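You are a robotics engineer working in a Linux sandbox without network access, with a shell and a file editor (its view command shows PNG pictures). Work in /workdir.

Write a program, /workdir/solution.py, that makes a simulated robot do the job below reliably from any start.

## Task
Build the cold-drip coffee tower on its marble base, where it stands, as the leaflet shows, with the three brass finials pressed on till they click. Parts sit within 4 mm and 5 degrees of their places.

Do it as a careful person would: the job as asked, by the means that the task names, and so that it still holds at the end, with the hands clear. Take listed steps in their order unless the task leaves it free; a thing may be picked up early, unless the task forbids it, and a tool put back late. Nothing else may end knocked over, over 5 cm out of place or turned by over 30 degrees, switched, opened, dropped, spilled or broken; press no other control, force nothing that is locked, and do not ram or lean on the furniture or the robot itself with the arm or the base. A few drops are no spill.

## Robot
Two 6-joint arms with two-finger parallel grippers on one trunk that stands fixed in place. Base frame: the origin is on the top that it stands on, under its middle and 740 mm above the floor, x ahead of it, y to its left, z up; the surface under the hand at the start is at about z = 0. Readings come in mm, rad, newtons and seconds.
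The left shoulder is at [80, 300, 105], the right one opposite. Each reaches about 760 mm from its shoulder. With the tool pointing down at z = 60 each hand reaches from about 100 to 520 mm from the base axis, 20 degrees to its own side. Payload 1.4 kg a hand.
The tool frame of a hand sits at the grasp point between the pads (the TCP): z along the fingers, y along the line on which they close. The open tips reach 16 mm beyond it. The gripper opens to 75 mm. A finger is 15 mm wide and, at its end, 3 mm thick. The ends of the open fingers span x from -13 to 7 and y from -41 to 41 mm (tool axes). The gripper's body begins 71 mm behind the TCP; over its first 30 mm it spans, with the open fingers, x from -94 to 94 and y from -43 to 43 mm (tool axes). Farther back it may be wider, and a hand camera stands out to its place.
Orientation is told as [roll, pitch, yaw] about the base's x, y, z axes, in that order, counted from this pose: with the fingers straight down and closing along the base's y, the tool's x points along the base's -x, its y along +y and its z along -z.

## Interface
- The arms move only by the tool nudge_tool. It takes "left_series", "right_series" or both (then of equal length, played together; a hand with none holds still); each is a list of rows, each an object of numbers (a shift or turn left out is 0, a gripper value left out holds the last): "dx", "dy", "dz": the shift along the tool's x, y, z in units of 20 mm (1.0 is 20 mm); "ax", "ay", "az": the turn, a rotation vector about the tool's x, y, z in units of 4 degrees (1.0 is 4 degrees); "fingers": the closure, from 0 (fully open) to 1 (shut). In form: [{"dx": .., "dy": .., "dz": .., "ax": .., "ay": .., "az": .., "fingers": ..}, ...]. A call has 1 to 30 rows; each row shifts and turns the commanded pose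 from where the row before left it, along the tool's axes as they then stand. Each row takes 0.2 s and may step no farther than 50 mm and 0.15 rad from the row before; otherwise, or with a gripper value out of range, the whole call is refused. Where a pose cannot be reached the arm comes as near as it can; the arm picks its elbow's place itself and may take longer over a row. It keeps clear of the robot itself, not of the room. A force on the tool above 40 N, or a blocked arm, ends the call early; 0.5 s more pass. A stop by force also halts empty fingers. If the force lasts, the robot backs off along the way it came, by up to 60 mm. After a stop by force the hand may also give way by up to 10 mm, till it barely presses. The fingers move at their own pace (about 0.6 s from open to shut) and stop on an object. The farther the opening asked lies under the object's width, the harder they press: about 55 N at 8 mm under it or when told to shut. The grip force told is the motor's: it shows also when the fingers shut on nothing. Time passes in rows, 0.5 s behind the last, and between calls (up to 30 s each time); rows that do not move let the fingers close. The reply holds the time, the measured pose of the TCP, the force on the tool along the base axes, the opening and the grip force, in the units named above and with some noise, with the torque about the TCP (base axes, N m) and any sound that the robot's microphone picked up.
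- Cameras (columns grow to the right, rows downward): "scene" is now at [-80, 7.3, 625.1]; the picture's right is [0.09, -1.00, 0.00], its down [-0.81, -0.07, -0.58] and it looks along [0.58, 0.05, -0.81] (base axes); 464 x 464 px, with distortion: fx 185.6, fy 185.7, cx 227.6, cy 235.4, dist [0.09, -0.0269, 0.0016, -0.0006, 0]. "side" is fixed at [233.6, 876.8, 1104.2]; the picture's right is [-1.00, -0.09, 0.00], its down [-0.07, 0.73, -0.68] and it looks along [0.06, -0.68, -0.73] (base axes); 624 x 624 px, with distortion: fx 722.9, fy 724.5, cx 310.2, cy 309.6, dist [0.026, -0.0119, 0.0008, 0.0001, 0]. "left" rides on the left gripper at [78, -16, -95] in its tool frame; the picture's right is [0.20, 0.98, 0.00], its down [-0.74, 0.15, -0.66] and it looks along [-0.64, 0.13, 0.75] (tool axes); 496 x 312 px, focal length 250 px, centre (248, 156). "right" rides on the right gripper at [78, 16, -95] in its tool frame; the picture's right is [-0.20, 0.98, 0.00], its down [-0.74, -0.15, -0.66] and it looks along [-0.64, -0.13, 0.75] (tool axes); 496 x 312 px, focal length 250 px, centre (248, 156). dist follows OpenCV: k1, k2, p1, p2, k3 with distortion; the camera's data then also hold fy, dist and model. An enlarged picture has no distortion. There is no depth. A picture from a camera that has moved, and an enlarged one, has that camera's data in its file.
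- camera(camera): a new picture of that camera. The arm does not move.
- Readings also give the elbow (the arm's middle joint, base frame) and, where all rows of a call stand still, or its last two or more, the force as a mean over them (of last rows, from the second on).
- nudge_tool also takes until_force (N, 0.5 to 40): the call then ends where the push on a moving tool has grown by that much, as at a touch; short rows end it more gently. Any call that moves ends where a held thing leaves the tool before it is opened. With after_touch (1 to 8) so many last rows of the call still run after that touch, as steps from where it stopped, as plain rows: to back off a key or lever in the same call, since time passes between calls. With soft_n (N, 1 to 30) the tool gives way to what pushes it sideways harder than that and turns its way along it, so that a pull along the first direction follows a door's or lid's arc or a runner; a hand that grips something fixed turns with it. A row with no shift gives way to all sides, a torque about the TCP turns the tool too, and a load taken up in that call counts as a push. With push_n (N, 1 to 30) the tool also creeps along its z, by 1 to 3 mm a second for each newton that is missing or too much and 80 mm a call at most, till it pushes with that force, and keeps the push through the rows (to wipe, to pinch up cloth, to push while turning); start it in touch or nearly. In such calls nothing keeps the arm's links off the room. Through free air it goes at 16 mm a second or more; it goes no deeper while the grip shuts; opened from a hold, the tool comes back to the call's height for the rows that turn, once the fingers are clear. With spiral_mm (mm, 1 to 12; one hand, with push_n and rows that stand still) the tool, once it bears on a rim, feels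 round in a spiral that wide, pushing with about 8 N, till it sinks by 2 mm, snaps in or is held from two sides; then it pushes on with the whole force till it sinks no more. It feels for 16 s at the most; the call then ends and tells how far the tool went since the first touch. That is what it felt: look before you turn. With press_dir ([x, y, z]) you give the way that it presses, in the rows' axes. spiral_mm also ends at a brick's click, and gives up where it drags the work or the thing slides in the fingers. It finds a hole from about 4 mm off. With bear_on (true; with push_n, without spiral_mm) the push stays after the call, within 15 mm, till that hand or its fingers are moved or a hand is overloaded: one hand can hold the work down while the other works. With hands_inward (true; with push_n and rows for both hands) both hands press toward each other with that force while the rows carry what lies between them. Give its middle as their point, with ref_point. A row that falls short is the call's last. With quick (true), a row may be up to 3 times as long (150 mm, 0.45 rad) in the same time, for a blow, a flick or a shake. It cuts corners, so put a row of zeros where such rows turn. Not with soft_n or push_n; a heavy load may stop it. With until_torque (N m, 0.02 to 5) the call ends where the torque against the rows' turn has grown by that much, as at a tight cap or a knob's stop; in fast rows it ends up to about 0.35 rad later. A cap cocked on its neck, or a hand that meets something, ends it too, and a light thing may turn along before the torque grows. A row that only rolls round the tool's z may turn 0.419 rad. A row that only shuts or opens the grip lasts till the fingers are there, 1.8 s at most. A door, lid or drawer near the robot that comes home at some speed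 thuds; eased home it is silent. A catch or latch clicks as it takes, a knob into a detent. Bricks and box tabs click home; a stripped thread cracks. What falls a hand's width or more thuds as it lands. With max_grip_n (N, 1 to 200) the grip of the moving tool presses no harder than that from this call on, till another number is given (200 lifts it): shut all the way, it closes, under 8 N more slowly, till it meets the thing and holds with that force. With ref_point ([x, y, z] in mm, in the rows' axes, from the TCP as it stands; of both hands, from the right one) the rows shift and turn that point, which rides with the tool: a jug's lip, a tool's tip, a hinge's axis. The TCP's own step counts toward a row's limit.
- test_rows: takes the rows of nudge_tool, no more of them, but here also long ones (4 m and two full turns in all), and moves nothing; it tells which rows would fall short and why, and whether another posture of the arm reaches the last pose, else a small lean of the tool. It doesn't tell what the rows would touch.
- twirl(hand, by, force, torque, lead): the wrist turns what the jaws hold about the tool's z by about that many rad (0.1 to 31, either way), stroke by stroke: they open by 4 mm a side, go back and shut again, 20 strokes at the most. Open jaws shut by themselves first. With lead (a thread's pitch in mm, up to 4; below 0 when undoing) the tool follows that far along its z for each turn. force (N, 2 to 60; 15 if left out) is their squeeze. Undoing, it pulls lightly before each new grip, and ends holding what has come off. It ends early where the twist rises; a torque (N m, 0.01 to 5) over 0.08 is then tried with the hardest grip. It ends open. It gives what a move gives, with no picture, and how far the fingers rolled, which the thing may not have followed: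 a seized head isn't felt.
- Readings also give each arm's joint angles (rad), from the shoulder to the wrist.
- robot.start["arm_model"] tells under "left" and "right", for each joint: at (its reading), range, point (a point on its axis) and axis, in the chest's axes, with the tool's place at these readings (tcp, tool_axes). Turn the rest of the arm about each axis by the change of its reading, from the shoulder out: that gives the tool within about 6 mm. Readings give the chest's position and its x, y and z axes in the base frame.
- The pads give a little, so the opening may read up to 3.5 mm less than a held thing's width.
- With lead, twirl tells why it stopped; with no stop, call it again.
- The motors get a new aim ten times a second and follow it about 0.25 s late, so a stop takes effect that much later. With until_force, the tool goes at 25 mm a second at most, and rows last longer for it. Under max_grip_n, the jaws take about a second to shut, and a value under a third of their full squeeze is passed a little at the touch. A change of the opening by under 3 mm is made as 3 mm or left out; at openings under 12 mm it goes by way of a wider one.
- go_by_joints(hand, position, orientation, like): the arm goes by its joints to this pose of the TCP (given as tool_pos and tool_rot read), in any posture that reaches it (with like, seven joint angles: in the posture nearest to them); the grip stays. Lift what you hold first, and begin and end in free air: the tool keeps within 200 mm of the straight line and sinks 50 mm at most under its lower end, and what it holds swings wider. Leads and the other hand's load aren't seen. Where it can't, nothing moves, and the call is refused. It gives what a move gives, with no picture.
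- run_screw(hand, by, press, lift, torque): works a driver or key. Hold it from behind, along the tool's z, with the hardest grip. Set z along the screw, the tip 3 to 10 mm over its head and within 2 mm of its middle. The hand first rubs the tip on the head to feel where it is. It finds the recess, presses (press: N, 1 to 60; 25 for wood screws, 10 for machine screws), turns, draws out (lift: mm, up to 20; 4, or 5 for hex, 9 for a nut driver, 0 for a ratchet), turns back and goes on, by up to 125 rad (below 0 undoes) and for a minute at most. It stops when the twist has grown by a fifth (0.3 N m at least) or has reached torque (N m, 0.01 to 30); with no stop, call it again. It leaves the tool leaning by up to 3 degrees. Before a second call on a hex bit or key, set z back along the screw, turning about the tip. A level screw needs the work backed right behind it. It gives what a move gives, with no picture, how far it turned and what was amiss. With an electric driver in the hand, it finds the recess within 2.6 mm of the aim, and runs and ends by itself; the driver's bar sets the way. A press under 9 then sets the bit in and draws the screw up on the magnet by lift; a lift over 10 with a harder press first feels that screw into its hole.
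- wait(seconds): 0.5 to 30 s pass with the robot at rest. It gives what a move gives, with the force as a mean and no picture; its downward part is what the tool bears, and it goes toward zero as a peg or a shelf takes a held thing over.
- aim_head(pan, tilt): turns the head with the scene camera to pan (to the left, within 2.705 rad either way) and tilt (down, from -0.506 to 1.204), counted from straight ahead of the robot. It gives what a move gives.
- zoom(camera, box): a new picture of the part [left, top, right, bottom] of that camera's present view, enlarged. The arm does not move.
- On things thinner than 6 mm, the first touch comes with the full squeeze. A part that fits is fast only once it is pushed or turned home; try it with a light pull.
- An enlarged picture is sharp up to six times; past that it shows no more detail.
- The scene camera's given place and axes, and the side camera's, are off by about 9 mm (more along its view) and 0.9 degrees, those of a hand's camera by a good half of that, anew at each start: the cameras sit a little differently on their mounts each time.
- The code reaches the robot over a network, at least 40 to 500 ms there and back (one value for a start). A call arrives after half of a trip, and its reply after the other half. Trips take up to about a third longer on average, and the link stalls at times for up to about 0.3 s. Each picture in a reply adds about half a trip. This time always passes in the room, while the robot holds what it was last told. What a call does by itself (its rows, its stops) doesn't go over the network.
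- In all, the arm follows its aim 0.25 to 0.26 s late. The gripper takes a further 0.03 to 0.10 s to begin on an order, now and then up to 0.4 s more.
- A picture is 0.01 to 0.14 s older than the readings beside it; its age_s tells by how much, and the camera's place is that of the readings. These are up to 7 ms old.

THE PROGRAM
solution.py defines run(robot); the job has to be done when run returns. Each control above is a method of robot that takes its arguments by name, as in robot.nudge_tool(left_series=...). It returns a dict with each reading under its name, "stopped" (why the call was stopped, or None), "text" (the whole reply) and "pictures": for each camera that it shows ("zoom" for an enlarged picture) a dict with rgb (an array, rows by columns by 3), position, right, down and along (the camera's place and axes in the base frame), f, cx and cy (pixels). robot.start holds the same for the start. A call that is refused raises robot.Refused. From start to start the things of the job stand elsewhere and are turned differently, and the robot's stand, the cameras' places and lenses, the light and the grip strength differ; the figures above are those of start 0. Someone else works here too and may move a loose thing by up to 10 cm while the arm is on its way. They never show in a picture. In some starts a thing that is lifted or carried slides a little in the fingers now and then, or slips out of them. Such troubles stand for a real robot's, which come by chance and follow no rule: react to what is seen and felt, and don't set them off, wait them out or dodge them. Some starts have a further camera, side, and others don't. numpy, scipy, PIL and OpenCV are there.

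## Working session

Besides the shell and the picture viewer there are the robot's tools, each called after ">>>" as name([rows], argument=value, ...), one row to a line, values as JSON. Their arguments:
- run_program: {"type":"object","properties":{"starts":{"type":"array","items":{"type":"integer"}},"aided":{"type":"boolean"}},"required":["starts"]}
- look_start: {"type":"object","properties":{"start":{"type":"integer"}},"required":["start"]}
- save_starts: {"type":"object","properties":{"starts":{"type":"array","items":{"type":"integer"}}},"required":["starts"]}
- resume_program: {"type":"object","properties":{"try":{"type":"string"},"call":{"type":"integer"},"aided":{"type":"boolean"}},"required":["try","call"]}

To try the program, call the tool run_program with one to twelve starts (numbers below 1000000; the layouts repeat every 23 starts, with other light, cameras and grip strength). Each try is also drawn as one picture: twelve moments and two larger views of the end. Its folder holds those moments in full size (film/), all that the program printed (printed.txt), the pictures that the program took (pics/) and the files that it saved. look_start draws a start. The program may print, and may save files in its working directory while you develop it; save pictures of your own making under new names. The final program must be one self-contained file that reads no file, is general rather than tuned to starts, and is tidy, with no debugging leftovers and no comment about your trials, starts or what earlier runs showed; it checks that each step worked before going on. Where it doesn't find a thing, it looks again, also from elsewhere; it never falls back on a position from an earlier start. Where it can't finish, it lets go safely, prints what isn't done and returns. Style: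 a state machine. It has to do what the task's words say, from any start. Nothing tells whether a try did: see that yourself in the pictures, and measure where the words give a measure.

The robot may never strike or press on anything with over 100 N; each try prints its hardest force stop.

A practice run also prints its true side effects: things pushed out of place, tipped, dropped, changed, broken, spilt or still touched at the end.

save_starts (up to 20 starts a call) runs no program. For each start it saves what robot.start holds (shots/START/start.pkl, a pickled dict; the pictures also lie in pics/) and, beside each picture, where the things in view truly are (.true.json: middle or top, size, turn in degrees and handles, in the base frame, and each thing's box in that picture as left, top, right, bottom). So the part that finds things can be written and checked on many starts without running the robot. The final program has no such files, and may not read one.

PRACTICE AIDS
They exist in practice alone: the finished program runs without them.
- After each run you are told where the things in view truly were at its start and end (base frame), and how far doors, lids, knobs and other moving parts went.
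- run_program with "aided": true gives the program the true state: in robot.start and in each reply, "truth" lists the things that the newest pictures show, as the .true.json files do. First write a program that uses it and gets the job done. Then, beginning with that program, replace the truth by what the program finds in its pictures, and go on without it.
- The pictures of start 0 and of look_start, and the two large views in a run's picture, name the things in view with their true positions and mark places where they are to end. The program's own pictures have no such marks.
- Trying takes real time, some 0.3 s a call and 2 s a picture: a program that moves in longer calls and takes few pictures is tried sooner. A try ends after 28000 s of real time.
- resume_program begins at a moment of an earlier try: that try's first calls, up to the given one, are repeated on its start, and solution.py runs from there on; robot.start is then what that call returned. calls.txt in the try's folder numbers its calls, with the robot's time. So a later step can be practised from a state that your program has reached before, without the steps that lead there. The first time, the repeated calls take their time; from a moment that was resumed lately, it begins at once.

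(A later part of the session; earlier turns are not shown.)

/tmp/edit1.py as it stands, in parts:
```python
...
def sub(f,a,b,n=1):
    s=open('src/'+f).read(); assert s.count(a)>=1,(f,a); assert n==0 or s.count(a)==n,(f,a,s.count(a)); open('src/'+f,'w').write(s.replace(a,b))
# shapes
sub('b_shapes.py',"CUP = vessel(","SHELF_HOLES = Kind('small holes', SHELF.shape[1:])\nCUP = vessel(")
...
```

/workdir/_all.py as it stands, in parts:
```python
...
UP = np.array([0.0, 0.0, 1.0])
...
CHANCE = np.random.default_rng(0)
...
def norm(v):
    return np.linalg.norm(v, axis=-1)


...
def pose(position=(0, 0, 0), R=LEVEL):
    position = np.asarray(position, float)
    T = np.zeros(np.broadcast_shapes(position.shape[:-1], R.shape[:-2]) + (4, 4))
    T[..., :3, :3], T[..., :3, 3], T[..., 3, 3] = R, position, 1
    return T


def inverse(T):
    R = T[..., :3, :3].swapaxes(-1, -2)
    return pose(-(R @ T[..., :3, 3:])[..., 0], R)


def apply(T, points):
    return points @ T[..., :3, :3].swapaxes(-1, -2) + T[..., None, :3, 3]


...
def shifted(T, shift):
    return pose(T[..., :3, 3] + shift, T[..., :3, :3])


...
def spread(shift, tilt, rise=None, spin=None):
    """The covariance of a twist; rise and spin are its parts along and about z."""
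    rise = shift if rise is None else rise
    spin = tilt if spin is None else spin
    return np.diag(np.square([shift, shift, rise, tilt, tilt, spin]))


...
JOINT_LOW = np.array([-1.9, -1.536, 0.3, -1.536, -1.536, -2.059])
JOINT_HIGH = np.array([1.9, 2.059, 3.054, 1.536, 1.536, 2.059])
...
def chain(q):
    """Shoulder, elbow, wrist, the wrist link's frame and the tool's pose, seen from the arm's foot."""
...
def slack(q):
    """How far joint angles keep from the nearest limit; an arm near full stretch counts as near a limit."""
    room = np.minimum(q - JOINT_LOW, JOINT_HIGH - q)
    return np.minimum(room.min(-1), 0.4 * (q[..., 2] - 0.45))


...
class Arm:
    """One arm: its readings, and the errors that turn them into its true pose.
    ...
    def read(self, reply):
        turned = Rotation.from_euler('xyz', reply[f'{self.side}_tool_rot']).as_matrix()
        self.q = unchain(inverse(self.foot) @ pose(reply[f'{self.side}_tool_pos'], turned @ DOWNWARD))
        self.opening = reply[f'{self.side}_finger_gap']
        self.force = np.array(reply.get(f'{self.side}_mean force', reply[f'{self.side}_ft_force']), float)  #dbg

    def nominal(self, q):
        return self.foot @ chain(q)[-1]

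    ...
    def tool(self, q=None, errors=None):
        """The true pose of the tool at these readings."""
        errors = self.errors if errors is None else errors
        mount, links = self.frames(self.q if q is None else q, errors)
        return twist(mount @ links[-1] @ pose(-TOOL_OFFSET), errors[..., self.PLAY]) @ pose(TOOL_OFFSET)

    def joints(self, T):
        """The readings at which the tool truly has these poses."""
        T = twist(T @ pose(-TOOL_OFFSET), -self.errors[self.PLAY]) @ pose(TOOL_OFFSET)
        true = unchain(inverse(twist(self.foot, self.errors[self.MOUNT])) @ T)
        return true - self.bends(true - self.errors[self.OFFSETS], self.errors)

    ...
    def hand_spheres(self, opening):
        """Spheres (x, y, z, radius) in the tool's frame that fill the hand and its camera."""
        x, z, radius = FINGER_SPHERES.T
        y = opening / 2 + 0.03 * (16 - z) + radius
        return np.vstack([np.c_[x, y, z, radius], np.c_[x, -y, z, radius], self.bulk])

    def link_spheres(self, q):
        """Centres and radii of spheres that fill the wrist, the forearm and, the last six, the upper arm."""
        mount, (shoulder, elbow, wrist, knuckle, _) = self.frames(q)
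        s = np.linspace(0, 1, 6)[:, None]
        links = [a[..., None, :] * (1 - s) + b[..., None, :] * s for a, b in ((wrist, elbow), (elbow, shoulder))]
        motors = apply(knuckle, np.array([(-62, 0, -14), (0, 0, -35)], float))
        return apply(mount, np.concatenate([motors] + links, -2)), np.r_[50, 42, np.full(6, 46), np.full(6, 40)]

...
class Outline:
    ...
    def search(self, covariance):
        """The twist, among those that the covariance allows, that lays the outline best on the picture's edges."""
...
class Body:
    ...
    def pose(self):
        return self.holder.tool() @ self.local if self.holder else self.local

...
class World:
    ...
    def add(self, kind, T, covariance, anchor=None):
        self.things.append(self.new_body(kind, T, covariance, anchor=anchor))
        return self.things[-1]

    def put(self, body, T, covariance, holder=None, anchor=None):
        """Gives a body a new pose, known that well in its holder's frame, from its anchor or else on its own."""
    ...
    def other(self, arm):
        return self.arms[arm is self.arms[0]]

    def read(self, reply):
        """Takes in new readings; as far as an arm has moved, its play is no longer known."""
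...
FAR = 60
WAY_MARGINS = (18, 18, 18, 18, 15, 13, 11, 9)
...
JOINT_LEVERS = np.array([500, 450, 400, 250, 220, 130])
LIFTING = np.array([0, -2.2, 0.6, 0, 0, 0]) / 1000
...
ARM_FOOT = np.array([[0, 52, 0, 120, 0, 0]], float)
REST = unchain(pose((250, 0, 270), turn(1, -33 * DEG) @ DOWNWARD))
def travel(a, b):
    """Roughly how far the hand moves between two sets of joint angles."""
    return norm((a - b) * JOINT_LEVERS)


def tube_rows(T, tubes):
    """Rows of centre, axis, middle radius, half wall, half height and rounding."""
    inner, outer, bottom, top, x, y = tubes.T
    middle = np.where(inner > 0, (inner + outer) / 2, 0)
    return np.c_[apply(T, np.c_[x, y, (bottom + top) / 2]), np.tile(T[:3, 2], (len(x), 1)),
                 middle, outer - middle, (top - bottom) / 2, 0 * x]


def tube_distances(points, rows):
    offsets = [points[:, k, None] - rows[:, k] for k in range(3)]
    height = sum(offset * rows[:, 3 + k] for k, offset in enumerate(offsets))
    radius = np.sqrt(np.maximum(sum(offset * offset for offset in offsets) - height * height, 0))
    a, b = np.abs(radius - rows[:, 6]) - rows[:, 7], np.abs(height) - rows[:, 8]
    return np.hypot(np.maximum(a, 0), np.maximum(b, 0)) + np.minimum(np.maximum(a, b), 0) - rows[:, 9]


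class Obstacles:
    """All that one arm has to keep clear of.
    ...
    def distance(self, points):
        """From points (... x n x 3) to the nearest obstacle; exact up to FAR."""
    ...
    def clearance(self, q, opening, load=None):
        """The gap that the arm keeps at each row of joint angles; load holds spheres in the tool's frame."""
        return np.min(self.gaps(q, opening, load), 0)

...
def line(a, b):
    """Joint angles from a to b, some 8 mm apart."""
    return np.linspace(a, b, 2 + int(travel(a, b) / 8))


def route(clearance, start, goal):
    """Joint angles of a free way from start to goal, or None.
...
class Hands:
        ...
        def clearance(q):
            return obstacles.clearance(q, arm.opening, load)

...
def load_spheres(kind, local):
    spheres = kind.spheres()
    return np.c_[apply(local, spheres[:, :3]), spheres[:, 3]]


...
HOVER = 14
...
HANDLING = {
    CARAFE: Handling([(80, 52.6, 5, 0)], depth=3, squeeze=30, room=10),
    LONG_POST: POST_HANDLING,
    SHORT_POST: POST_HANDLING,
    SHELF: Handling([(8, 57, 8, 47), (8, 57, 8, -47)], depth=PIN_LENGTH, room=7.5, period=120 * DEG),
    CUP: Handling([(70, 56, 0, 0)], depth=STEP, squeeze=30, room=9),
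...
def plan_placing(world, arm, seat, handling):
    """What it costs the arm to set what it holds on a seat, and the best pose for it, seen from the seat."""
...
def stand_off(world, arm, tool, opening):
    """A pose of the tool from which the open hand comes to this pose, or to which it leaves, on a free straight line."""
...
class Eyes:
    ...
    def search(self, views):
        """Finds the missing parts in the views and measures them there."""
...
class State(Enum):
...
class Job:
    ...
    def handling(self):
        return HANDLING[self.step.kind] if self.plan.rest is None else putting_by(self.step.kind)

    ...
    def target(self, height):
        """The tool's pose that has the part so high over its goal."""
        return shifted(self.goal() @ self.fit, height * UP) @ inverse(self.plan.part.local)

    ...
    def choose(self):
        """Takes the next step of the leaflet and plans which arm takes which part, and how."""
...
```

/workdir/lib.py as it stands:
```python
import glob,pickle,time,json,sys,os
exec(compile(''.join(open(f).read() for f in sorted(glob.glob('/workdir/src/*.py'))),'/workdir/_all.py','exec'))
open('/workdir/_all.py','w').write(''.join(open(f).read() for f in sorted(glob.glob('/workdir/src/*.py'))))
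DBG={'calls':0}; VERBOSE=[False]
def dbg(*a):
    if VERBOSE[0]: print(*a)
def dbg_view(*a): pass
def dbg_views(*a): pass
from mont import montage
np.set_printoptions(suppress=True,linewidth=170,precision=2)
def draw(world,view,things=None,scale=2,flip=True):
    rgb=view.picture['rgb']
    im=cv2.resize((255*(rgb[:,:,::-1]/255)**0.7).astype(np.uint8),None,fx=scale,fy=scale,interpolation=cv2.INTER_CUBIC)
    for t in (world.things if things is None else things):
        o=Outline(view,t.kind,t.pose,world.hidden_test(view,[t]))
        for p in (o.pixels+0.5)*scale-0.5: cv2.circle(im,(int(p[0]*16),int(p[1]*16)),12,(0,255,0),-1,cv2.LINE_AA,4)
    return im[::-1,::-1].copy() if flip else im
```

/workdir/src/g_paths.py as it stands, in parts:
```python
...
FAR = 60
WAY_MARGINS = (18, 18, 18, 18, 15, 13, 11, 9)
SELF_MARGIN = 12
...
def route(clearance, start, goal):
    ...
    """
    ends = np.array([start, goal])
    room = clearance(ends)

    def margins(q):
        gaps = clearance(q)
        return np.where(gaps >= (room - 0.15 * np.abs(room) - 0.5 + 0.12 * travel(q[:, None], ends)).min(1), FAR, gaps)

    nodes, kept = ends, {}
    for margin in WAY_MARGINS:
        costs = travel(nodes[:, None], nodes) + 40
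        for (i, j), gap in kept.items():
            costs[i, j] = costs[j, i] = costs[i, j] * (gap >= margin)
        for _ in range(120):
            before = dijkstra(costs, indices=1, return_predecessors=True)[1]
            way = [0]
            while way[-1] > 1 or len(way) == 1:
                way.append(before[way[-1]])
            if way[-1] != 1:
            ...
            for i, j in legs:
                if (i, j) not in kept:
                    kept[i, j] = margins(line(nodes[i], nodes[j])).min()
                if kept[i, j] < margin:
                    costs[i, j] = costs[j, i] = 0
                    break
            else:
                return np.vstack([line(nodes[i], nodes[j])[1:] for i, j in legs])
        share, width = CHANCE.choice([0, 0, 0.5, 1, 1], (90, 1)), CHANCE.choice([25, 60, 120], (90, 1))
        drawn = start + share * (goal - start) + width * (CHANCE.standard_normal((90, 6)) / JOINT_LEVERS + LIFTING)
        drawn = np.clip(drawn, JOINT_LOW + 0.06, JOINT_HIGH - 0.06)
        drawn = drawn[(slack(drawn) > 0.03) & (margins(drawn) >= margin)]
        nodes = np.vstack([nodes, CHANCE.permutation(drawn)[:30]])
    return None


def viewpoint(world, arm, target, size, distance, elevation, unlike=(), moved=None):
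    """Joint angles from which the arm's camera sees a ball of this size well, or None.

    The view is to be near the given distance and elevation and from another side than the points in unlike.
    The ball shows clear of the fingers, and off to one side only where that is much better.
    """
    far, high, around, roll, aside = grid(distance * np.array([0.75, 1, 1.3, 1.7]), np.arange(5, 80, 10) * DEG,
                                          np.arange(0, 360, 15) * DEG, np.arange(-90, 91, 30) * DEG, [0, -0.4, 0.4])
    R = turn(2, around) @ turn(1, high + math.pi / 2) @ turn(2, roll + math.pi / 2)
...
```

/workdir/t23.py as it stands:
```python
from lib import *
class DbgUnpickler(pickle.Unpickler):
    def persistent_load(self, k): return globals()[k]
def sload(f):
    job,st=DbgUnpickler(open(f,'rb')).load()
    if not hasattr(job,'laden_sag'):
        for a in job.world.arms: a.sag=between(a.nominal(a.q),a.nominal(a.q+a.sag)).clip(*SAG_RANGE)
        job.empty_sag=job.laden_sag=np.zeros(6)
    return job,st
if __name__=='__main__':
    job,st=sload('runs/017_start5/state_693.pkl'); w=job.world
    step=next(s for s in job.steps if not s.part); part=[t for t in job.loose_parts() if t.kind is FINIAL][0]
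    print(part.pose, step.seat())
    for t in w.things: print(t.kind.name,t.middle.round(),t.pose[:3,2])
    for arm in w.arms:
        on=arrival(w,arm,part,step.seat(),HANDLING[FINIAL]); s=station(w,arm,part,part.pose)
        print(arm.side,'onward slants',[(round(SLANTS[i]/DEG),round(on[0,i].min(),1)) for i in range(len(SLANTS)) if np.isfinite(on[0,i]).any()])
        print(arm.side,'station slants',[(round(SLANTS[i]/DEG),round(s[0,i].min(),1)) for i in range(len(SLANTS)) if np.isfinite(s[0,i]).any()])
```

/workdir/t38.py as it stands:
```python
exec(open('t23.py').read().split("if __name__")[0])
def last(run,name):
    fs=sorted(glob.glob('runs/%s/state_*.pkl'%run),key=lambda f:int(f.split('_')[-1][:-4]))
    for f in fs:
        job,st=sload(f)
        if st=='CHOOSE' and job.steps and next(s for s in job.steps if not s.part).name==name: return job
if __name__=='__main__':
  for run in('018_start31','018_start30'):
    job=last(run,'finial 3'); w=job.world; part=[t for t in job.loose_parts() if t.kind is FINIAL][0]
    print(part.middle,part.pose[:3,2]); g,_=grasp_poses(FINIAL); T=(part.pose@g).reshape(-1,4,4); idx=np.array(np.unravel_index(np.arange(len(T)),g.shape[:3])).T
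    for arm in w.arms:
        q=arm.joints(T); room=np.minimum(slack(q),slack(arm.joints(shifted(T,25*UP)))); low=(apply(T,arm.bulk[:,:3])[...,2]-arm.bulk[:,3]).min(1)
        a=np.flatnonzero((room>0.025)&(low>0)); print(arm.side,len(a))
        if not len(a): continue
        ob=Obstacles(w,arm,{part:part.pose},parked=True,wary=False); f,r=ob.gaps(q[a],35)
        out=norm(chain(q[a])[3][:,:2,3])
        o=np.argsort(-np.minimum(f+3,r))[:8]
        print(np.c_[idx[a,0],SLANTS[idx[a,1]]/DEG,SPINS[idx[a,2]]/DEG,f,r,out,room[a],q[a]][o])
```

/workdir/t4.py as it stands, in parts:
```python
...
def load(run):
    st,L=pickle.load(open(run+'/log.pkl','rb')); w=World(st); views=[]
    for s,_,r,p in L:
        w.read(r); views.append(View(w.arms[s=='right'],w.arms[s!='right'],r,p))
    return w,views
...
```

```bash
cd /workdir && ls runs/019*/; python - <<'EOF'
import pickle,glob,collections,re
f=glob.glob('/workdir/runs/019*/probe.pkl')[0]
out=pickle.load(open(f,'rb'))
print(len(out)); c=collections.Counter(re.sub(r'[\d.]+','#',t[:200]) for s,w,t in out); 
for k,v in c.most_common(8): print(v,k)
EOF
cat t40.py t39.py | head -70
```

```text
calls.txt
film
film.png
log.txt
pics
printed.txt
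probe.pkl
solution.py
440
200 every row is in reach
8 left hand would fall short: row #, #, #, #, #, #, #, #, #, #, # (row #: the arm would meet the robot's body; short by # mm and # rad; no clear posture reaches the last pose from here
7 left hand would fall short: row #, #, #, # (row #: the arm would meet the robot's body; short by # mm and # rad; no clear posture reaches the last pose from here; it does with the tool turn
7 left hand would fall short: row #, #, #, #, #, #, #, #, #, #, #, #, # (row #: the arm would meet the robot's body; short by # mm and # rad; no clear posture reaches the last pose 
7 right hand would fall short: row #, # (row #: the arm would meet the robot's body; short by # mm and # rad; no clear posture reaches the last pose from here; it does with the tool turned by [
7 right hand would fall short: row #, #, #, #, #, #, #, #, #, #, #, #, # (row #: the arm would meet the robot's body; short by # mm and # rad; no clear posture reaches the last pose 
6 left hand would fall short: row #, #, #, #, #, #, # (row #: the arm would meet the robot's body; short by # mm and # rad; no clear posture reaches the last pose from here; it does with t
6 left hand would fall short: row #, #, #, #, #, #, # (row #: the arm would meet the robot's body; short by # mm and # rad; no clear posture reaches the last pose from here)
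src=open('fake.py').read(); exec(src[:src.rindex("if __name__")])
for run in ('31','30'):
    job,st=sload('runs/018_start%s/state_56.pkl'%run)
    for t in job.world.things:
        if t.kind is FINIAL: print(t.middle,t.pose[:3,2])
route0=route
def route(clearance,start,goal):
    r=route0(clearance,start,goal)
    if r is None:
        print('NOWAY',start,goal,clearance(np.array([start,goal])),'line',clearance(line(start,goal))[::3].round())
        print([ (a.side,a.q,a.held and a.held.kind.name) for a in JOB.world.arms], STATE[0]); raise KeyError
    return r
lib.route=route; STATE=['']
def dbg_state(job,state): STATE[0]=state.name
lib.dbg_state=dbg_state
for run,f in (('26',56),('36',56),('43',56),('44',109),('41',145)):
    JOB,st=sload('runs/018_start%s/state_%d.pkl'%(run,f)); JOB.robot=JOB.hands.robot=Fake(JOB,lambda s:0)
    JOB.steps=JOB.steps[:4]
    try: JOB.run(State.CHOOSE)
    except KeyError: pass
src=open('fake.py').read(); exec(src[:src.rindex("if __name__")])
s=open('t38.py').read(); exec(s[s.index('def last'):s.rindex("if __name__")])
job=last('018_start31','finial 1'); job.robot=job.hands.robot=Fake(job,lambda s:0)
def dbg(*a):
    if len(a)>2 and (str(a[2])=='cost' or a[0]=='SETBACK'): print('  ',*a[:9],flush=True)
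lib.dbg=dbg
MOST_SETBACKS=1
job.run(State.CHOOSE)
w=job.world
for t in w.things: print(t.kind.name,t.middle.round(),t.pose[:3,2])
part=[t for t in job.loose_parts() if t.kind is FINIAL][0]; step=[s for s in job.steps if not s.part][0]
for arm in w.arms:
    on=arrival(w,arm,part,step.seat(),HANDLING[FINIAL]); s=station(w,arm,part,part.pose)
    print(arm.side,'onward slants',[(round(SLANTS[i]/DEG),round(on[:,i].min(),1)) for i in range(len(SLANTS)) if np.isfinite(on[:,i]).any()])
    print(arm.side,'station slants',[(round(SLANTS[i]/DEG),round(s[:,i].min(),1)) for i in range(len(SLANTS)) if np.isfinite(s[:,i]).any()])
```

```bash
cd /workdir && cat > t45.py <<'EOF'
exec(open('t23.py').read().split("if __name__")[0])
def parts_gap(ob,arm,q,opening,load=None):
    sp=arm.hand_spheres(opening); sp=sp if load is None else np.vstack([sp,load])
    pts=apply(arm.tool(q),sp[:,:3]); c,r=arm.link_spheres(q)
    g=ob.distance(np.vstack([pts,c]))-np.r_[sp[:,3],r]
    i=g.argmin(); return i,round(float(g[i]),1),np.vstack([pts,c])[i].round(), len(sp)
if __name__=='__main__':
  for run,n in((46,604),(46,773),(67,825),(67,827)):
    job,st=sload('runs/020_start%d/state_%d.pkl'%(run,n)); w=job.world
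    if st!='CHOOSE': job.recover
    job.choose(); arm,part=job.plan.arm,job.plan.part; o=w.other(arm); o.q=REST
    op=HANDLING[part.kind].opening; arm.opening=min(op,arm.opening)
    goal=arm.joints(stand_off(w,arm,part.pose@job.plan.grasp,op)); ob=Obstacles(w,arm)
    print(run,n,st,job.step.name,arm.side,'uncharted',len(w.uncharted),'start',arm.q,'goal',goal)
    cl=lambda q: ob.clearance(q,arm.opening)
    print('  room',cl(np.array([arm.q,goal])),parts_gap(ob,arm,arm.q,arm.opening),parts_gap(ob,arm,goal,arm.opening))
    for a,b,nm in((arm.q,goal,'direct'),(arm.q,REST,'to rest'),(REST,goal,'from rest')):
        t=time.time(); r=route(cl,a,b); print('  ',nm,None if r is None else (len(r),cl(r).min()),'%.1fs'%(time.time()-t))
    print('  line from rest',cl(line(REST,goal))[::2].round())
EOF
python t45.py
```

```text
46 604 CHOOSE finial 2 left uncharted 0 start [-0.12  0.21  1.45  0.34  1.18  0.27] goal [-1.24 -0.23  2.45  0.81 -0.44  1.74]
  room [24.57 26.95] (np.int64(0), 24.6, array([509.,  85., 298.]), 75) (np.int64(1), 27.0, array([242.,  95.,  49.]), 75)
   direct (124, np.float64(26.891637802124023)) 0.9s
   to rest (58, np.float64(28.817354202270508)) 0.1s
   from rest (97, np.float64(26.95363426208496)) 0.0s
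  line from rest [60. 60. 60. 60. 60. 60. 60. 60. 60. 60. 60. 60. 60. 60. 60. 60. 60. 60. 56. 52. 49. 47. 47. 49. 52. 56. 60. 60. 60. 60. 60. 60. 60. 60. 60. 60. 60. 60. 60. 60. 60. 60.
 56. 51. 46. 42. 37. 33. 29.]
46 773 CHOOSE lid left uncharted 0 start [-0.   -0.29  1.52  1.33 -0.   -0.01] goal [-0.89  0.56  1.59 -0.05 -0.55 -0.39]
  room [60.   13.97] (np.int64(88), 67.7, array([ 80., 297., 108.]), 75) (np.int64(61), 14.0, array([422., -54., 157.]), 75)
   direct (120, np.float64(13.967781066894531)) 1.6s
   to rest (1, np.float64(60.0)) 0.0s
   from rest (126, np.float64(13.967781066894531)) 2.0s
  line from rest [ 60.  60.  60.  60.  60.  60.  60.  60.  60.  60.  60.  60.  60.  50.  40.  30.  21.  11.   1.  -8. -12. -16. -19. -18. -18. -22. -27. -31. -32. -37. -43. -46. -38.
 -38. -32. -39. -41. -32. -23. -16. -18. -13.  -2.   9.]
67 825 CHOOSE lid left uncharted 0 start [ 0.21 -0.41  1.74  1.11  1.03 -0.69] goal [-0.95  0.62  1.48  0.2  -0.33 -0.25]
  room [57.44 22.59] (np.int64(1), 57.4, array([294., 190., 319.]), 75) (np.int64(23), 22.6, array([ 416., -151.,   42.]), 75)
   direct None 17.5s
   to rest (37, np.float64(43.41345977783203)) 0.0s
   from rest None 15.3s
  line from rest [ 60.  60.  60.  60.  60.  60.  56.  47.  38.  28.  19.   9.   0.  -9. -15. -15. -19. -17. -13. -17. -19. -21. -30. -36. -33. -36. -36. -34. -40. -41. -34. -39. -33.
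 -36. -31. -30. -28. -22. -13.  -7.  -3.   3.  11.  19.]
67 827 CHOOSE lid left uncharted 0 start [ 0.21 -0.41  1.74  1.12  1.02 -0.69] goal [-1.    1.05  0.57  0.95 -0.71 -0.76]
  room [57.34 25.59] (np.int64(1), 57.3, array([293., 189., 319.]), 75) (np.int64(23), 25.6, array([ 455., -170.,   66.]), 75)
   direct (155, np.float64(25.5894775390625)) 5.3s
   to rest (36, np.float64(43.21995544433594)) 0.0s
   from rest (139, np.float64(22.06464385986328)) 1.3s
  line from rest [ 60.  60.  60.  60.  60.  60.  60.  60.  59.  54.  48.  42.  36.  29.  23.  17.  11.   5.  -0.  -5.  -8. -10. -13. -16. -19. -23. -25. -21. -16. -19. -19. -18. -15.
 -21. -25. -18. -14. -11.  -7.  -8.  -8.  -4.   1.   7.   8.   5.   2.   1.   2.   5.   9.  11.  15.  20.  26.  32.  27.]
```

```bash
cd /workdir && cat > t46.py <<'EOF'
exec(open('t45.py').read().split("if __name__=='__main__':\n  for")[0])
job,st=sload('runs/020_start46/state_605.pkl'); w=job.world; print(st,[ (a.q,a.opening) for a in w.arms])
job.step.failed.clear()
job.choose(); arm,part=job.plan.arm,job.plan.part
op=HANDLING[part.kind].opening
goal=arm.joints(stand_off(w,arm,part.pose@job.plan.grasp,op)); ob=Obstacles(w,arm)
cl=lambda q: ob.clearance(q,arm.opening)
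print(arm.side,arm.q,goal,'  room',cl(np.array([arm.q,goal])),parts_gap(ob,arm,arm.q,arm.opening),parts_gap(ob,arm,goal,arm.opening))
print(cl(line(arm.q,goal)).round())
for i in range(6):
    t=time.time(); r=route(cl,arm.q,goal); print('  ',None if r is None else (len(r),cl(r).min()),'%.1fs'%(time.time()-t))
EOF
python t46.py; grep -n CHANCE src/a_geometry.py
```

```text
CHOOSE [(array([-0.12,  0.21,  1.45,  0.34,  1.18,  0.27]), 34.8), (array([-0.  , -0.3 ,  1.53,  1.33, -0.  , -0.  ]), 74.7)]
left [-0.12  0.21  1.45  0.34  1.18  0.27] [-1.24 -0.23  2.45  0.81 -0.44  1.74]   room [24.99 26.95] (np.int64(23), 25.0, array([471.,  75., 299.]), 75) (np.int64(1), 27.0, array([242.,  95.,  49.]), 75)
[ 25.  21.  18.  14.  10.   7.   3.  -1.  -4.  -6.  -7.  -8. -10. -14. -15. -18. -17. -20. -17. -17. -19. -19. -18. -17. -19. -20. -19. -18. -19. -19. -18. -18. -19.
 -21. -24. -27. -29. -30. -30. -27. -25. -22. -19. -18. -17. -14. -11.  -7.  -6.  -8.  -8.  -6.  -8. -11.  -9.  -7.  -8.  -5.  -2.   1.   3.   5.   8.  11.  14.  17.
  20.  23.  26.  30.  33.  36.  39.  42.  46.  49.  52.  53.  52.  51.  49.  47.  44.  42.  39.  37.  34.  32.  30.  29.  27.  26.  24.  23.  23.  22.  22.  22.  22.
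  23.  23.  24.  25.  26.  27.]
   (124, np.float64(26.88962173461914)) 1.3s
   (130, np.float64(25.32608413696289)) 2.1s
   (132, np.float64(23.996829986572266)) 2.5s
   (137, np.float64(24.853347778320312)) 3.7s
   (123, np.float64(18.8968505859375)) 2.0s
   (123, np.float64(23.273590087890625)) 9.2s
24:CHANCE = np.random.default_rng(0)
```

```bash
cd /workdir && sed -n 630,665p runs/020_start64/log.txt | cut -c1-200; ls runs/020_start64 | grep state | tr '\n' ' '
```

```text
   steer [0.9 0.3 0.4] [-0.  -0.4  0.1]
   steer [-10.9  -5.7 -19.6] [-0.  -0.4  0.1]
   v185 l lock 0.74 finial:0.77
   steer [ -8.   -5.3 -12.9] [ 0.5 -0.8  0.2]
   steer [-0.1  0.8 -0.5] [ 0.1  0.1 -0. ]
   gap 20.8 for 22
   steer [ 0.  0. 25.] [0. 0. 0.]
   steer [-0.5  0.4  1.3] [0.1 0.1 0. ]
   v186 l lock 0.79 finial:0.80
   in hand [-0.2  0.2  0.3] [-0.3  1.2  0.3] gap 20.8
[CARRY] t=1373 cpu=208 call=674
SETBACK finial 1 the left arm has no free way
[RECOVER] t=1373 cpu=221 call=674
   v187 l lock 0.78 finial:0.82
[CARRY] t=1392 cpu=221 call=678
SETBACK finial 1 the left arm has no free way
[RECOVER] t=1392 cpu=233 call=678
   v188 l lock 0.77 finial:0.83
[CARRY] t=1409 cpu=233 call=682
   !! stopped in row 21 (left hand): the held thing left the tool; the commanded pose is now the measured one {'heard': 'thud'} ['heard: thud']
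SETBACK finial 1 the left arm was stopped on its way
[RECOVER] t=1415 cpu=233 call=683
[CHOOSE] t=1417 cpu=233 call=684
[FIND] t=1417 cpu=233 call=684
   set_695 3
   trial finial [19, 19, 17, 16, 11, 0] colour 0.59 (array([385., 211.,  19.]), array([ 0.79,  0.62, -0.  ]))
   v189 l lock 0.76 
   v190 l lock 0.79 finial:0.80
   v191 l lock 0.8 finial:0.74
[CHOOSE] t=1442 cpu=236 call=695
[FIND] t=1442 cpu=236 call=695
   v192 l lock 0.77 
   set_699 1
   trial finial [23, 23, 23, 23, 13, 0] colour 0.53 (array([384., 210.,  19.]), array([0.78, 0.62, 0.12]))
   v193 l lock None 
[CHOOSE] t=1450 cpu=238 call=699
state_115.pkl state_120.pkl state_125.pkl state_130.pkl state_134.pkl state_138.pkl state_159.pkl state_175.pkl state_195.pkl state_219.pkl state_239.pkl state_262.pkl state_284.pkl state_301.pkl state_321.pkl state_339.pkl state_360.pkl state_381.pkl state_402.pkl state_435.pkl state_455.pkl state_475.pkl state_495.pkl state_516.pkl state_534.pkl state_551.pkl state_573.pkl state_589.pkl state_603.pkl state_604.pkl state_616.pkl state_640.pkl state_659.pkl state_674.pkl state_678.pkl state_683.pkl state_684.pkl state_695.pkl state_699.pkl state_719.pkl state_740.pkl state_763.pkl state_783.pkl state_805.pkl state_824.pkl state_847.pkl state_870.pkl state_888.pkl state_905.pkl state_929.pkl state_946.pkl 
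```

```bash
cd /workdir && cat > t47.py <<'EOF'
# route benchmark
exec(open('t23.py').read().split("if __name__")[0])
def problems(f,fresh=False):
    job,st=sload(f); w=job.world
    if st=='RECOVER' and job.plan and job.plan.arm.held:
        arm=job.plan.arm
    elif st=='CHOOSE' and job.steps:
        try:
            if job.choose() is not State.REACH: return
        except Setback: return
        arm,part=job.plan.arm,job.plan.part; w.other(arm).q=REST
        op=HANDLING[part.kind].opening; arm.opening=min(op,arm.opening); tool=part.pose@job.plan.grasp
        ob=Obstacles(w,arm); o=arm.opening
        yield job.step.name+' reach',(lambda q,ob=ob,o=o: ob.clearance(q,o)),arm.q,arm.joints(stand_off(w,arm,tool,op))
        arm.q=arm.joints(shifted(tool,HANDLING[part.kind].rise*UP)); arm.opening=HANDLING[part.kind].grips[0][1]
        w.put(part,inverse(job.plan.grasp),spread(1,0.01),holder=arm); arm.held=part
    else: return
    cost,job.fit=plan_placing(w,arm,job.goal(),job.handling)
    if np.isinf(cost): return
    ob=Obstacles(w,arm); load=load_spheres(arm.held.kind,arm.held.local)
    yield job.step.name+' carry',(lambda q: ob.clearance(q,arm.opening,load)),arm.q,arm.joints(job.target(job.handling.depth+HOVER))
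HARD=['46/state_604','46/state_773','67/state_825','67/state_827','64/state_659','64/state_674','64/state_678','64/state_699','59/state_*','68/state_*']
def bench(routes,n=3,pats=HARD[:8]):
    for p in pats:
      for f in sorted(glob.glob('runs/020_start%s.pkl'%p)):
        for name,cl,a,b in problems(f):
            if cl(line(a,b)).min()>18: continue
            out=[]
            for r in routes:
                res=[]
                for i in range(n):
                    t=time.process_time(); way=r(cl,a,b); res.append('%s/%.1f'%('--' if way is None else '%d:%d'%(len(way),cl(way).min()),time.process_time()-t))
                out.append(' '.join(res))
            print(f[14:-4],name,cl(np.array([a,b])).round(),' | '.join(out),flush=True)
src=open('src/g_paths.py').read(); R=src[src.index('def route'):src.index('def viewpoint')]
def variant(*subs):
    s=R
    for a,b in subs:
        assert a in s,a; s=s.replace(a,b)
    d=dict(vars(lib)); exec(s,d); return d['route']
if __name__=='__main__':
    v1=variant(("    nodes, kept = ends, {}\n","    nodes, kept = ends, {}\n    hubs = np.vstack([ends, np.c_[ends[:, 0], [REST[1:]] * 2]])\n"),
      ("""        share, width = CHANCE.choice([0, 0, 0.5, 1, 1], (90, 1)), CHANCE.choice([25, 60, 120], (90, 1))
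        drawn = start + share * (goal - start) + width""","""        share, width = CHANCE.random((90, 1)) ** 2, CHANCE.choice([25, 60, 120], (90, 1))
        a, b = ends[CHANCE.integers(2, size=90)], hubs[CHANCE.integers(4, size=90)]
        drawn = a + share * (b - a) + width"""),
      ("nodes = np.vstack([nodes, CHANCE.permutation(drawn)[:30]])","nodes = np.vstack([nodes, CHANCE.permutation(drawn)[:30], hubs[len(nodes):]])"))
    bench([route,v1])
EOF
time python t47.py
```

```text
Traceback (most recent call last):
  File "/workdir/t47.py", line 42, in <module>
    v1=variant(("    nodes, kept = ends, {}\n","    nodes, kept = ends, {}\n    hubs = np.vstack([ends, np.c_[ends[:, 0], [REST[1:]] * 2]])\n"),
  File "/workdir/t47.py", line 40, in variant
    d=dict(vars(lib)); exec(s,d); return d['route']
                ^^^
NameError: name 'lib' is not defined

real	0m0.769s
user	0m0.851s
sys	0m0.068s
```

```bash
cd /workdir && sed -i 's/d=dict(vars(lib))/d=dict(globals())/' t47.py && time python t47.py
```

```text
46/state_604 finial 2 reach [25. 27.] 124:26/1.6 130:24/2.2 132:24/2.7 | 121:23/1.4 141:21/2.7 129:25/2.0
46/state_604 finial 2 carry [27. 14.] 104:14/0.5 119:14/1.6 107:14/0.8 | 113:14/0.9 110:14/0.7 106:13/0.3
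46/state_773 lid reach [60. 14.] --/25.2 132:13/1.2 179:13/2.0 | 125:13/0.6 141:13/1.7 123:13/1.5
46/state_773 lid carry [ 9. 14.] 73:10/0.6 90:9/0.8 84:12/0.8 | 120:11/0.7 74:11/0.3 75:9/0.5
67/state_825 lid reach [57. 23.] --/15.7 137:22/1.3 --/15.3 | --/14.5 131:22/0.9 126:18/0.4
67/state_825 lid carry [12. 14.] 76:12/0.8 81:13/0.8 85:11/0.5 | 72:12/0.5 75:11/0.2 75:12/0.5
67/state_827 lid reach [57. 26.] 151:19/5.2 160:23/1.6 158:25/1.5 | 148:19/0.3 156:18/0.9 177:22/1.5
67/state_827 lid carry [20. 14.] 75:14/0.3 70:14/0.2 72:14/0.3 | 74:14/0.2 81:14/0.3 74:14/0.3
64/state_659 finial 1 reach [22. 25.] --/7.5 85:24/0.7 84:25/0.6 | 82:23/0.6 77:20/0.5 78:21/0.3
64/state_659 finial 1 carry [19. 14.] 90:12/6.4 103:14/0.8 90:12/5.4 | 100:14/0.7 97:14/0.7 89:13/0.3
64/state_674 finial 1 carry [16. 14.] 102:14/1.3 91:13/6.7 109:14/1.1 | 98:14/1.0 110:14/0.7 102:14/0.8
64/state_678 finial 1 carry [21. 14.] 83:13/6.4 102:14/0.8 --/9.8 | 103:14/0.7 99:14/0.5 97:14/1.0
64/state_699 finial 1 reach [60. 26.] 110:20/0.9 111:24/0.7 102:18/3.6 | 112:25/0.9 125:25/1.2 114:25/0.8
64/state_699 finial 1 carry [27. 14.] --/13.1 --/13.2 95:14/1.1 | 106:14/1.3 105:14/1.3 95:14/1.0
real	3m34.167s
user	3m34.038s
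sys	0m0.129s
```

```bash
cd /workdir && cat > t48.py <<'EOF'
exec(open('t47.py').read().split("if __name__=='__main__':\n    v1")[0])
def make(count,iters,sq):
  def route(clearance, start, goal):
    ends = np.array([start, goal])
    room = clearance(ends)
    hubs = np.vstack([ends, np.c_[ends[:, 0], [REST[1:]] * 2]])

    def margins(q):
        gaps = clearance(q)
        return np.where(gaps >= (room - 0.15 * np.abs(room) - 0.5 + 0.12 * travel(q[:, None], ends)).min(1), FAR, gaps)

    nodes = ends
    for margin in WAY_MARGINS:
        costs, free = travel(nodes[:, None], nodes) + 40, set()
        for _ in range(iters):
            before = dijkstra(costs, indices=1, return_predecessors=True)[1]
            way = [0]
            while way[-1] > 1 or len(way) == 1:
                way.append(before[way[-1]])
            if way[-1] != 1:
                break
            legs = list(zip(way[:-1], way[1:]))
            for i, j in legs:
                if (i, j) not in free and margins(line(nodes[i], nodes[j])).min() < margin:
                    costs[i, j] = costs[j, i] = 0
                    break
                free.add((i, j))
            else:
                return np.vstack([line(nodes[i], nodes[j])[1:] for i, j in legs])
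        share, width = CHANCE.random((120, 1)) ** sq, CHANCE.choice([25, 60, 120], (120, 1))
        a, b = ends[CHANCE.integers(2, size=120)], hubs[CHANCE.integers(4, size=120)]
        drawn = a + share * (b - a) + width * (CHANCE.standard_normal((120, 6)) / JOINT_LEVERS + LIFTING)
        drawn = np.clip(drawn, JOINT_LOW + 0.06, JOINT_HIGH - 0.06)
        drawn = drawn[(slack(drawn) > 0.03) & (margins(drawn) >= margin)]
        nodes = np.vstack([hubs, drawn[:count]])
    return None
  return route
if __name__=='__main__':
  bench([make(20,200,2),make(30,300,2)],n=4)
EOF
time python t48.py
```

```text
46/state_604 finial 2 reach [25. 27.] 143:18/0.7 133:24/0.3 148:19/1.2 129:21/0.7 | 139:23/1.2 115:26/0.4 123:20/0.2 147:21/2.2
46/state_604 finial 2 carry [27. 14.] 118:14/0.4 114:14/0.3 106:14/0.2 110:14/0.2 | 104:14/0.4 108:14/0.5 115:14/0.5 105:14/0.3
46/state_773 lid reach [60. 14.] 138:13/1.4 134:13/2.4 126:13/1.4 137:13/1.9 | 129:13/2.5 161:13/1.6 121:13/1.8 123:13/3.0
46/state_773 lid carry [ 9. 14.] 76:10/0.2 95:12/0.4 154:12/1.0 102:8/0.6 | 125:9/0.6 86:10/0.8 82:9/0.3 71:9/0.2
67/state_825 lid reach [57. 23.] 146:19/1.3 152:22/1.1 140:18/1.1 140:22/1.0 | 145:22/2.1 139:20/2.4 136:22/1.8 147:22/1.9
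67/state_825 lid carry [12. 14.] 75:12/0.3 96:13/0.7 86:13/0.4 74:11/0.2 | 76:14/0.6 81:13/0.4 81:12/0.3 84:12/0.3
67/state_827 lid reach [57. 26.] 177:22/1.4 177:22/2.2 177:22/2.3 177:22/2.3 | 152:20/1.1 157:22/2.0 148:21/2.3 173:25/4.0
67/state_827 lid carry [20. 14.] 77:14/0.5 93:14/0.8 87:14/1.4 74:14/0.7 | 71:14/0.3 76:14/0.7 67:14/0.2 91:14/1.5
64/state_659 finial 1 reach [22. 25.] 84:22/0.9 81:25/1.1 92:25/1.4 80:25/0.7 | 79:19/1.1 78:20/2.0 81:25/1.8 82:25/2.1
64/state_659 finial 1 carry [19. 14.] 98:14/1.6 100:14/1.5 100:14/0.7 98:14/1.3 | 98:14/2.2 94:14/2.3 101:14/4.0 88:14/1.0
64/state_674 finial 1 carry [16. 14.] 102:14/0.7 108:14/1.3 108:14/1.7 101:14/1.2 | 96:13/2.5 96:14/1.7 95:14/1.7 95:14/1.1
64/state_678 finial 1 carry [21. 14.] 96:14/0.7 104:14/0.7 102:14/1.0 103:14/0.9 | 98:14/2.5 105:14/1.4 99:14/2.2 107:14/1.9
64/state_699 finial 1 reach [60. 26.] 110:25/0.7 127:25/2.1 132:25/2.0 106:20/0.6 | 108:25/1.2 108:25/0.8 110:25/1.6 113:19/1.5
64/state_699 finial 1 carry [27. 14.] 103:14/1.7 132:14/4.1 98:14/1.1 89:13/1.5 | 93:14/3.0 99:13/2.5 88:14/1.7 110:14/2.4
real	2m58.723s
user	2m29.574s
sys	0m0.212s
```

```bash
cd /workdir && cat > /tmp/e.py <<'EOF'
exec(open('/tmp/edit1.py').read().split('# shapes')[0])
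s=open('src/g_paths.py').read()
a,b=s.index('def route'),s.index('def viewpoint')
new='''def shortest_way(nodes, is_free):
    """The legs of the shortest way from the first of these postures to the second over the others, or None."""
    costs, tested = travel(nodes[:, None], nodes) + 40, set()
    while (before := dijkstra(costs, indices=1, return_predecessors=True)[1])[0] >= 0:
        way = [0]
        while way[-1] != 1:
            way.append(before[way[-1]])
        legs = {(i, j): line(nodes[i], nodes[j]) for i, j in zip(way, way[1:])}
        for (i, j), leg in legs.items():
            if (i, j) not in tested and not is_free(leg).all():
                costs[i, j] = costs[j, i] = 0
                break
            tested.add((i, j))
        else:
            return list(legs.values())
    return None


def route(clearance, start, goal):
    """Joint angles of a free way from start to goal, or None.

    The way keeps a margin off all things, less near an end that has less room. It leads over random postures
    between the ends and the drawn-in arm; for as long as none is free, others are drawn and the margin shrinks.
    """
    nodes = ends = np.array([start, goal])
    room, hubs = clearance(ends), np.vstack([ends, np.c_[ends[:, 0], [REST[1:]] * 2]])
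    for margin in WAY_MARGINS:
        def is_free(q):
            near_ends = room - 0.15 * np.abs(room) - 0.5 + 0.12 * travel(q[:, None], ends)
            return clearance(q) >= np.minimum(near_ends.min(1), margin)

        if legs := shortest_way(nodes, is_free):
            return np.vstack([leg[1:] for leg in legs])
        a, b = CHANCE.choice(ends, 120), CHANCE.choice(hubs, 120)
        scatter = CHANCE.choice([25, 60, 120], (120, 1)) * (CHANCE.standard_normal((120, 6)) / JOINT_LEVERS + LIFTING)
        drawn = np.clip(a + CHANCE.random((120, 1)) ** 2 * (b - a) + scatter, JOINT_LOW + 0.06, JOINT_HIGH - 0.06)
        nodes = np.vstack([hubs, drawn[(slack(drawn) > 0.03) & is_free(drawn)][:20]])
    return None


'''
open('src/g_paths.py','w').write(s[:a]+new+s[b:])
sub('g_paths.py',"WAY_MARGINS = (18, 18, 18, 18, 15, 13, 11, 9)","WAY_MARGINS = (18, 18, 18, 18, 18, 16, 14, 12, 10, 9)")
EOF
python /tmp/e.py; cat > t48.py <<'EOF'
exec(open('t47.py').read().split("src=open")[0])
bench([route],n=3)
EOF
time python t48.py
```

```text
46/state_604 finial 2 reach [25. 27.] 125:24/0.9 141:26/2.4 126:18/1.8
46/state_604 finial 2 carry [27. 14.] 117:14/0.8 114:14/0.9 102:14/0.3
46/state_773 lid reach [60. 14.] 150:13/2.9 162:13/3.3 139:13/9.9
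46/state_773 lid carry [ 9. 14.] 107:9/1.4 96:10/1.1 83:10/0.8
67/state_825 lid reach [57. 23.] 149:20/2.7 142:22/2.3 146:22/2.9
67/state_825 lid carry [12. 14.] 96:11/1.2 84:12/1.0 90:12/1.1
67/state_827 lid reach [57. 26.] 166:18/3.3 170:21/2.1 177:22/2.1
67/state_827 lid carry [20. 14.] 71:14/0.6 100:14/2.1 66:14/0.2
64/state_659 finial 1 reach [22. 25.] 81:25/0.9 83:19/1.0 80:18/0.5
64/state_659 finial 1 carry [19. 14.] 99:14/1.1 103:14/1.0 93:13/0.8
64/state_674 finial 1 carry [16. 14.] 97:14/0.9 100:14/0.6 113:14/2.4
64/state_678 finial 1 carry [21. 14.] 104:14/1.8 100:14/1.0 98:14/1.2
64/state_699 finial 1 reach [60. 26.] 103:20/0.5 110:20/1.0 120:25/0.8
64/state_699 finial 1 carry [27. 14.] 123:14/2.9 107:14/1.9 109:14/1.6
real	1m32.588s
user	1m14.710s
sys	0m0.309s
```

```bash
cd /workdir && cat > t49.py <<'EOF'
exec(open('t23.py').read().split("if __name__")[0])
import re
out=pickle.load(open(glob.glob('runs/019*/probe.pkl')[0],'rb'))
OK,BAD=[],[]
for side,way,text in out:
    if text.startswith('every'): OK+=[(side,q) for q in way[-12:]]
    elif 'meet the robot' in text:
        m=re.search(r'row (\d+): the arm would meet.*?short by ([\d.]+) mm and ([\d.]+)',text); first=int(re.search(r'short: row (\d+)',text).group(1))
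        if first==int(m.group(1)): OK+=[(side,q) for q in way[max(first-6,0):first]]; BAD.append((side,way[first],way[first-1],float(m.group(2))))
REAL=[]
for f in glob.glob('runs/0*/rows_*.pkl'):
    (side,cmd),qs,text=pickle.load(open(f,'rb'))
    if 'meet the robot' in text and text.count('left hand out')+text.count('right hand out'):
        REAL.append((side,qs[side=='right'],f,float(re.search(side+r'_finger_gap: ([\d.]+)',text).group(1))))
A={s:Arm(s) for s in('left','right')}
def feats(side,q,op=35):
    arm=A[side]; sh,el,wr,kn,tool=chain(q); sp=arm.hand_spheres(op); pts=apply(tool,sp[:,:3])
    foot=tube_distances(pts,tube_rows(pose(),ARM_FOOT))[:,0]-sp[:,3]
    s=np.linspace(0,1,30)[:,None]; up=norm(pts[:,None]-(sh*(1-s)+el*s)).min(1)-sp[:,3]-40
    return foot.min(),foot.argmin(),up.min(),up.argmin(),norm(kn[:2,3])
if __name__=='__main__':
  print(len(OK),len(BAD),len(REAL))
  F=np.array([feats(s,q) for s,q in OK]); print('ok min gap pct',np.percentile(np.minimum(F[:,0],F[:,2]),[0,1,5,10,25,50]))
  for s,q,q0,short in BAD:
    f=feats(s,q)
    if min(f[0],f[2])>12: print(s[0],q.round(2),np.round(f),short,'base tcp',A[s].nominal(q)[:3,3].round(),'step %.0f'%travel(q,q0))
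  for s,q,f,op in REAL: print(f[5:],s[0],q.round(2),np.round(feats(s,q,op)),op,A[s].nominal(q)[:3,3].round())
EOF
python t49.py
```

```text
3840 240 3
ok min gap pct [-29.67  -4.86   2.06   6.06  15.62  28.23]
l [ 0.3   0.03  2.72  1.1  -1.14  1.69] [ 15.  46.  20.  46. 130.] 5.0 base tcp [118. 496.  84.] step 14
l [-0.46  0.13  2.6   1.35  0.95 -0.13] [ 19.  65.  15.  74. 149.] 6.0 base tcp [ 42. 154. 103.] step 20
l [-0.85 -0.05  2.35  1.21  0.28  0.69] [ 25.  74.  14.  74. 204.] 6.0 base tcp [119. 202.  37.] step 14
l [-0.71 -0.5   2.62  1.13  0.44 -1.02] [ 20.  20.  16.  61. 125.] 14.0 base tcp [ 58. 164.  54.] step 23
l [-0.9  -0.55  2.7   0.39 -0.13  0.07] [ 20.  74.  24.  74. 162.] 3.0 base tcp [215. 144.  25.] step 11
l [-0.66  0.11  2.27  1.35  0.2  -0.46] [ 33.   0.  38.  13. 220.] 11.0 base tcp [105. 199.  59.] step 18
l [ 1.13 -0.1   2.36  1.38 -0.16 -1.68] [ 29.   1.  26.  17. 185.] 7.0 base tcp [120. 389.  40.] step 11
l [-1.02  0.69  2.68  1.34 -1.27  0.34] [ 17.  46.  13.  74. 116.] 4.0 base tcp [241. 318.  98.] step 23
l [ 0.52 -0.24  2.54  1.17 -0.25  1.12] [ 25.  42.  20.  43. 157.] 8.0 base tcp [ 99. 413.  36.] step 13
l [-0.91  0.23  2.21  1.38  0.37 -0.21] [ 52.   0.  36.  74. 237.] 16.0 base tcp [ 72. 172.  64.] step 28
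l [ 0.54 -0.08  2.47  1.27 -0.75 -1.34] [ 33.  19.  28.  19. 173.] 5.0 base tcp [ 95. 416.  39.] step 16
l [-0.6  -0.36  2.5   1.16  0.39 -0.23] [ 26.  19.  12.  74. 154.] 13.0 base tcp [ 92. 190.  57.] step 23
l [-1.09 -0.23  2.62  0.26  1.01 -0.12] [ 48.  74.  45.  74. 205.] 11.0 base tcp [29. 51. 63.] step 22
l [ 0.45 -0.61  2.84  0.24 -0.87  0.33] [ 15.  74.  23.  74. 145.] 10.0 base tcp [155. 498.  59.] step 18
l [ 0.84  0.33  2.53  1.34 -1.19  0.94] [ 44.  46.  51.  46. 166.] 8.0 base tcp [ 21. 507. 108.] step 23
l [ 0.92 -0.34  2.62  1.1  -0.54  1.25] [ 31.  44.  26.  54. 140.] 13.0 base tcp [ 22. 452.  54.] step 26
l [-0.35  0.11  2.52  1.21  0.47 -1.02] [ 26.  20.  27.  20. 174.] 12.0 base tcp [ 90. 173.  41.] step 20
l [-0.97 -0.22  2.43  1.25  0.57  1.57] [ 41.  42.  34.  42. 173.] 5.0 base tcp [ 85. 170.  39.] step 15
l [-0.56  0.22  2.34  1.36  0.66  1.38] [ 38.  74.  37.  74. 209.] 16.0 base tcp [102. 194.  32.] step 25
l [-0.46  0.51  2.55  1.29  1.01 -0.22] [ 36.  65.  29.  74. 159.] 7.0 base tcp [ 56. 139.  82.] step 15
l [-0.88  0.5   2.4   1.42  0.9  -1.58] [ 43.  22.  38.  49. 196.] 4.0 base tcp [22. 97. 58.] step 18
l [ 1.17 -0.53  2.81  0.9  -1.11  0.96] [ 26.  67.  21.  67. 109.] 5.0 base tcp [-60. 440. 104.] step 10
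l [-1.14 -0.29  2.45  1.33  1.24  1.59] [ 25.  74.  22.  74. 156.] 3.0 base tcp [-18. 127. 112.] step 7
l [-0.61 -0.9   2.81  0.92  0.86  1.51] [21. 67. 16. 67. 87.] 6.0 base tcp [109. 148.  37.] step 13
r [-0.79  0.45  2.33  1.38 -0.85 -1.34] [ 16.  74.  21.  74. 216.] 8.0 base tcp [ 193. -297.   29.] step 30
r [ 0.79  0.34  2.42  1.33  0.18 -1.3 ] [ 13.  15.  24.  17. 195.] 9.0 base tcp [ 155. -307.   24.] step 32
r [ 0.48  0.17  2.36  1.27 -0.5  -1.06] [ 32.  74.  28.  74. 208.] 6.0 base tcp [ 120. -217.   23.] step 13
r [ 1.21 -0.65  2.62  0.82 -1.06 -1.03] [ 28.  74.  27.  74. 134.] 7.0 base tcp [  -6. -113.   91.] step 17
r [-0.83  0.33  2.29  1.32  0.01 -1.15] [ 24.   1.  43.  16. 225.] 19.0 base tcp [  92. -397.   19.] step 31
r [-1.04 -0.23  2.56  1.34  0.74 -0.45] [ 14.  19.  16.  65. 141.] 4.0 base tcp [ -22. -409.   98.] step 12
r [ 1.03  0.2   2.26  1.28 -0.43 -0.92] [ 47.  74.  38.  74. 232.] 9.0 base tcp [  88. -180.   29.] step 22
r [ 0.29  0.53  2.6   1.37 -1.16  0.42] [ 28.  46.  38.  62. 143.] 5.0 base tcp [  97. -122.  102.] step 19
r [-0.36 -0.09  2.39  1.44  0.61  1.66] [ 25.  39.  18.  39. 177.] 5.0 base tcp [ 122. -387.   53.] step 7
r [-0.85 -0.09  2.4   1.3   0.64  0.98] [ 24.  74.  20.  74. 184.] 11.0 base tcp [  68. -414.   54.] step 26
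r [ 0.06  0.17  2.79  1.13 -1.21  0.44] [ 18.  67.  12.  67. 109.] 5.0 base tcp [ 102. -135.  100.] step 12
r [-0.63 -0.33  2.75  1.03  0.99 -0.57] [ 22.  65.  23.  74. 120.] 4.0 base tcp [  21. -460.   83.] step 8
r [ 0.98 -0.04  2.37  1.13 -0.25  0.49] [ 54.  39.  49.  42. 205.] 4.0 base tcp [  75. -168.   37.] step 17
r [-0.62  0.58  2.43  1.28  0.87 -1.08] [ 35.  22.  60.  49. 190.] 4.0 base tcp [  61. -487.   47.] step 30
r [-0.62 -0.56  2.8   0.95  0.87 -1.11] [ 20.  67.  16.  67. 105.] 11.0 base tcp [  39. -471.   72.] step 19
020_start67/rows_744.pkl l [-1.1  -0.49  2.63  1.02 -0.41  1.58] [ 33.  46.  27.  50. 134.] 34.9 [214. 231.  48.]
020_start67/rows_693.pkl l [-1.27 -0.44  2.6   1.07 -0.41  1.4 ] [ 35.  44.  28.  50. 137.] 34.9 [197. 220.  49.]
020_start67/rows_745.pkl l [-1.11 -0.49  2.63  1.02 -0.42  1.57] [ 33.  46.  27.  50. 133.] 34.9 [214. 231.  48.]
```

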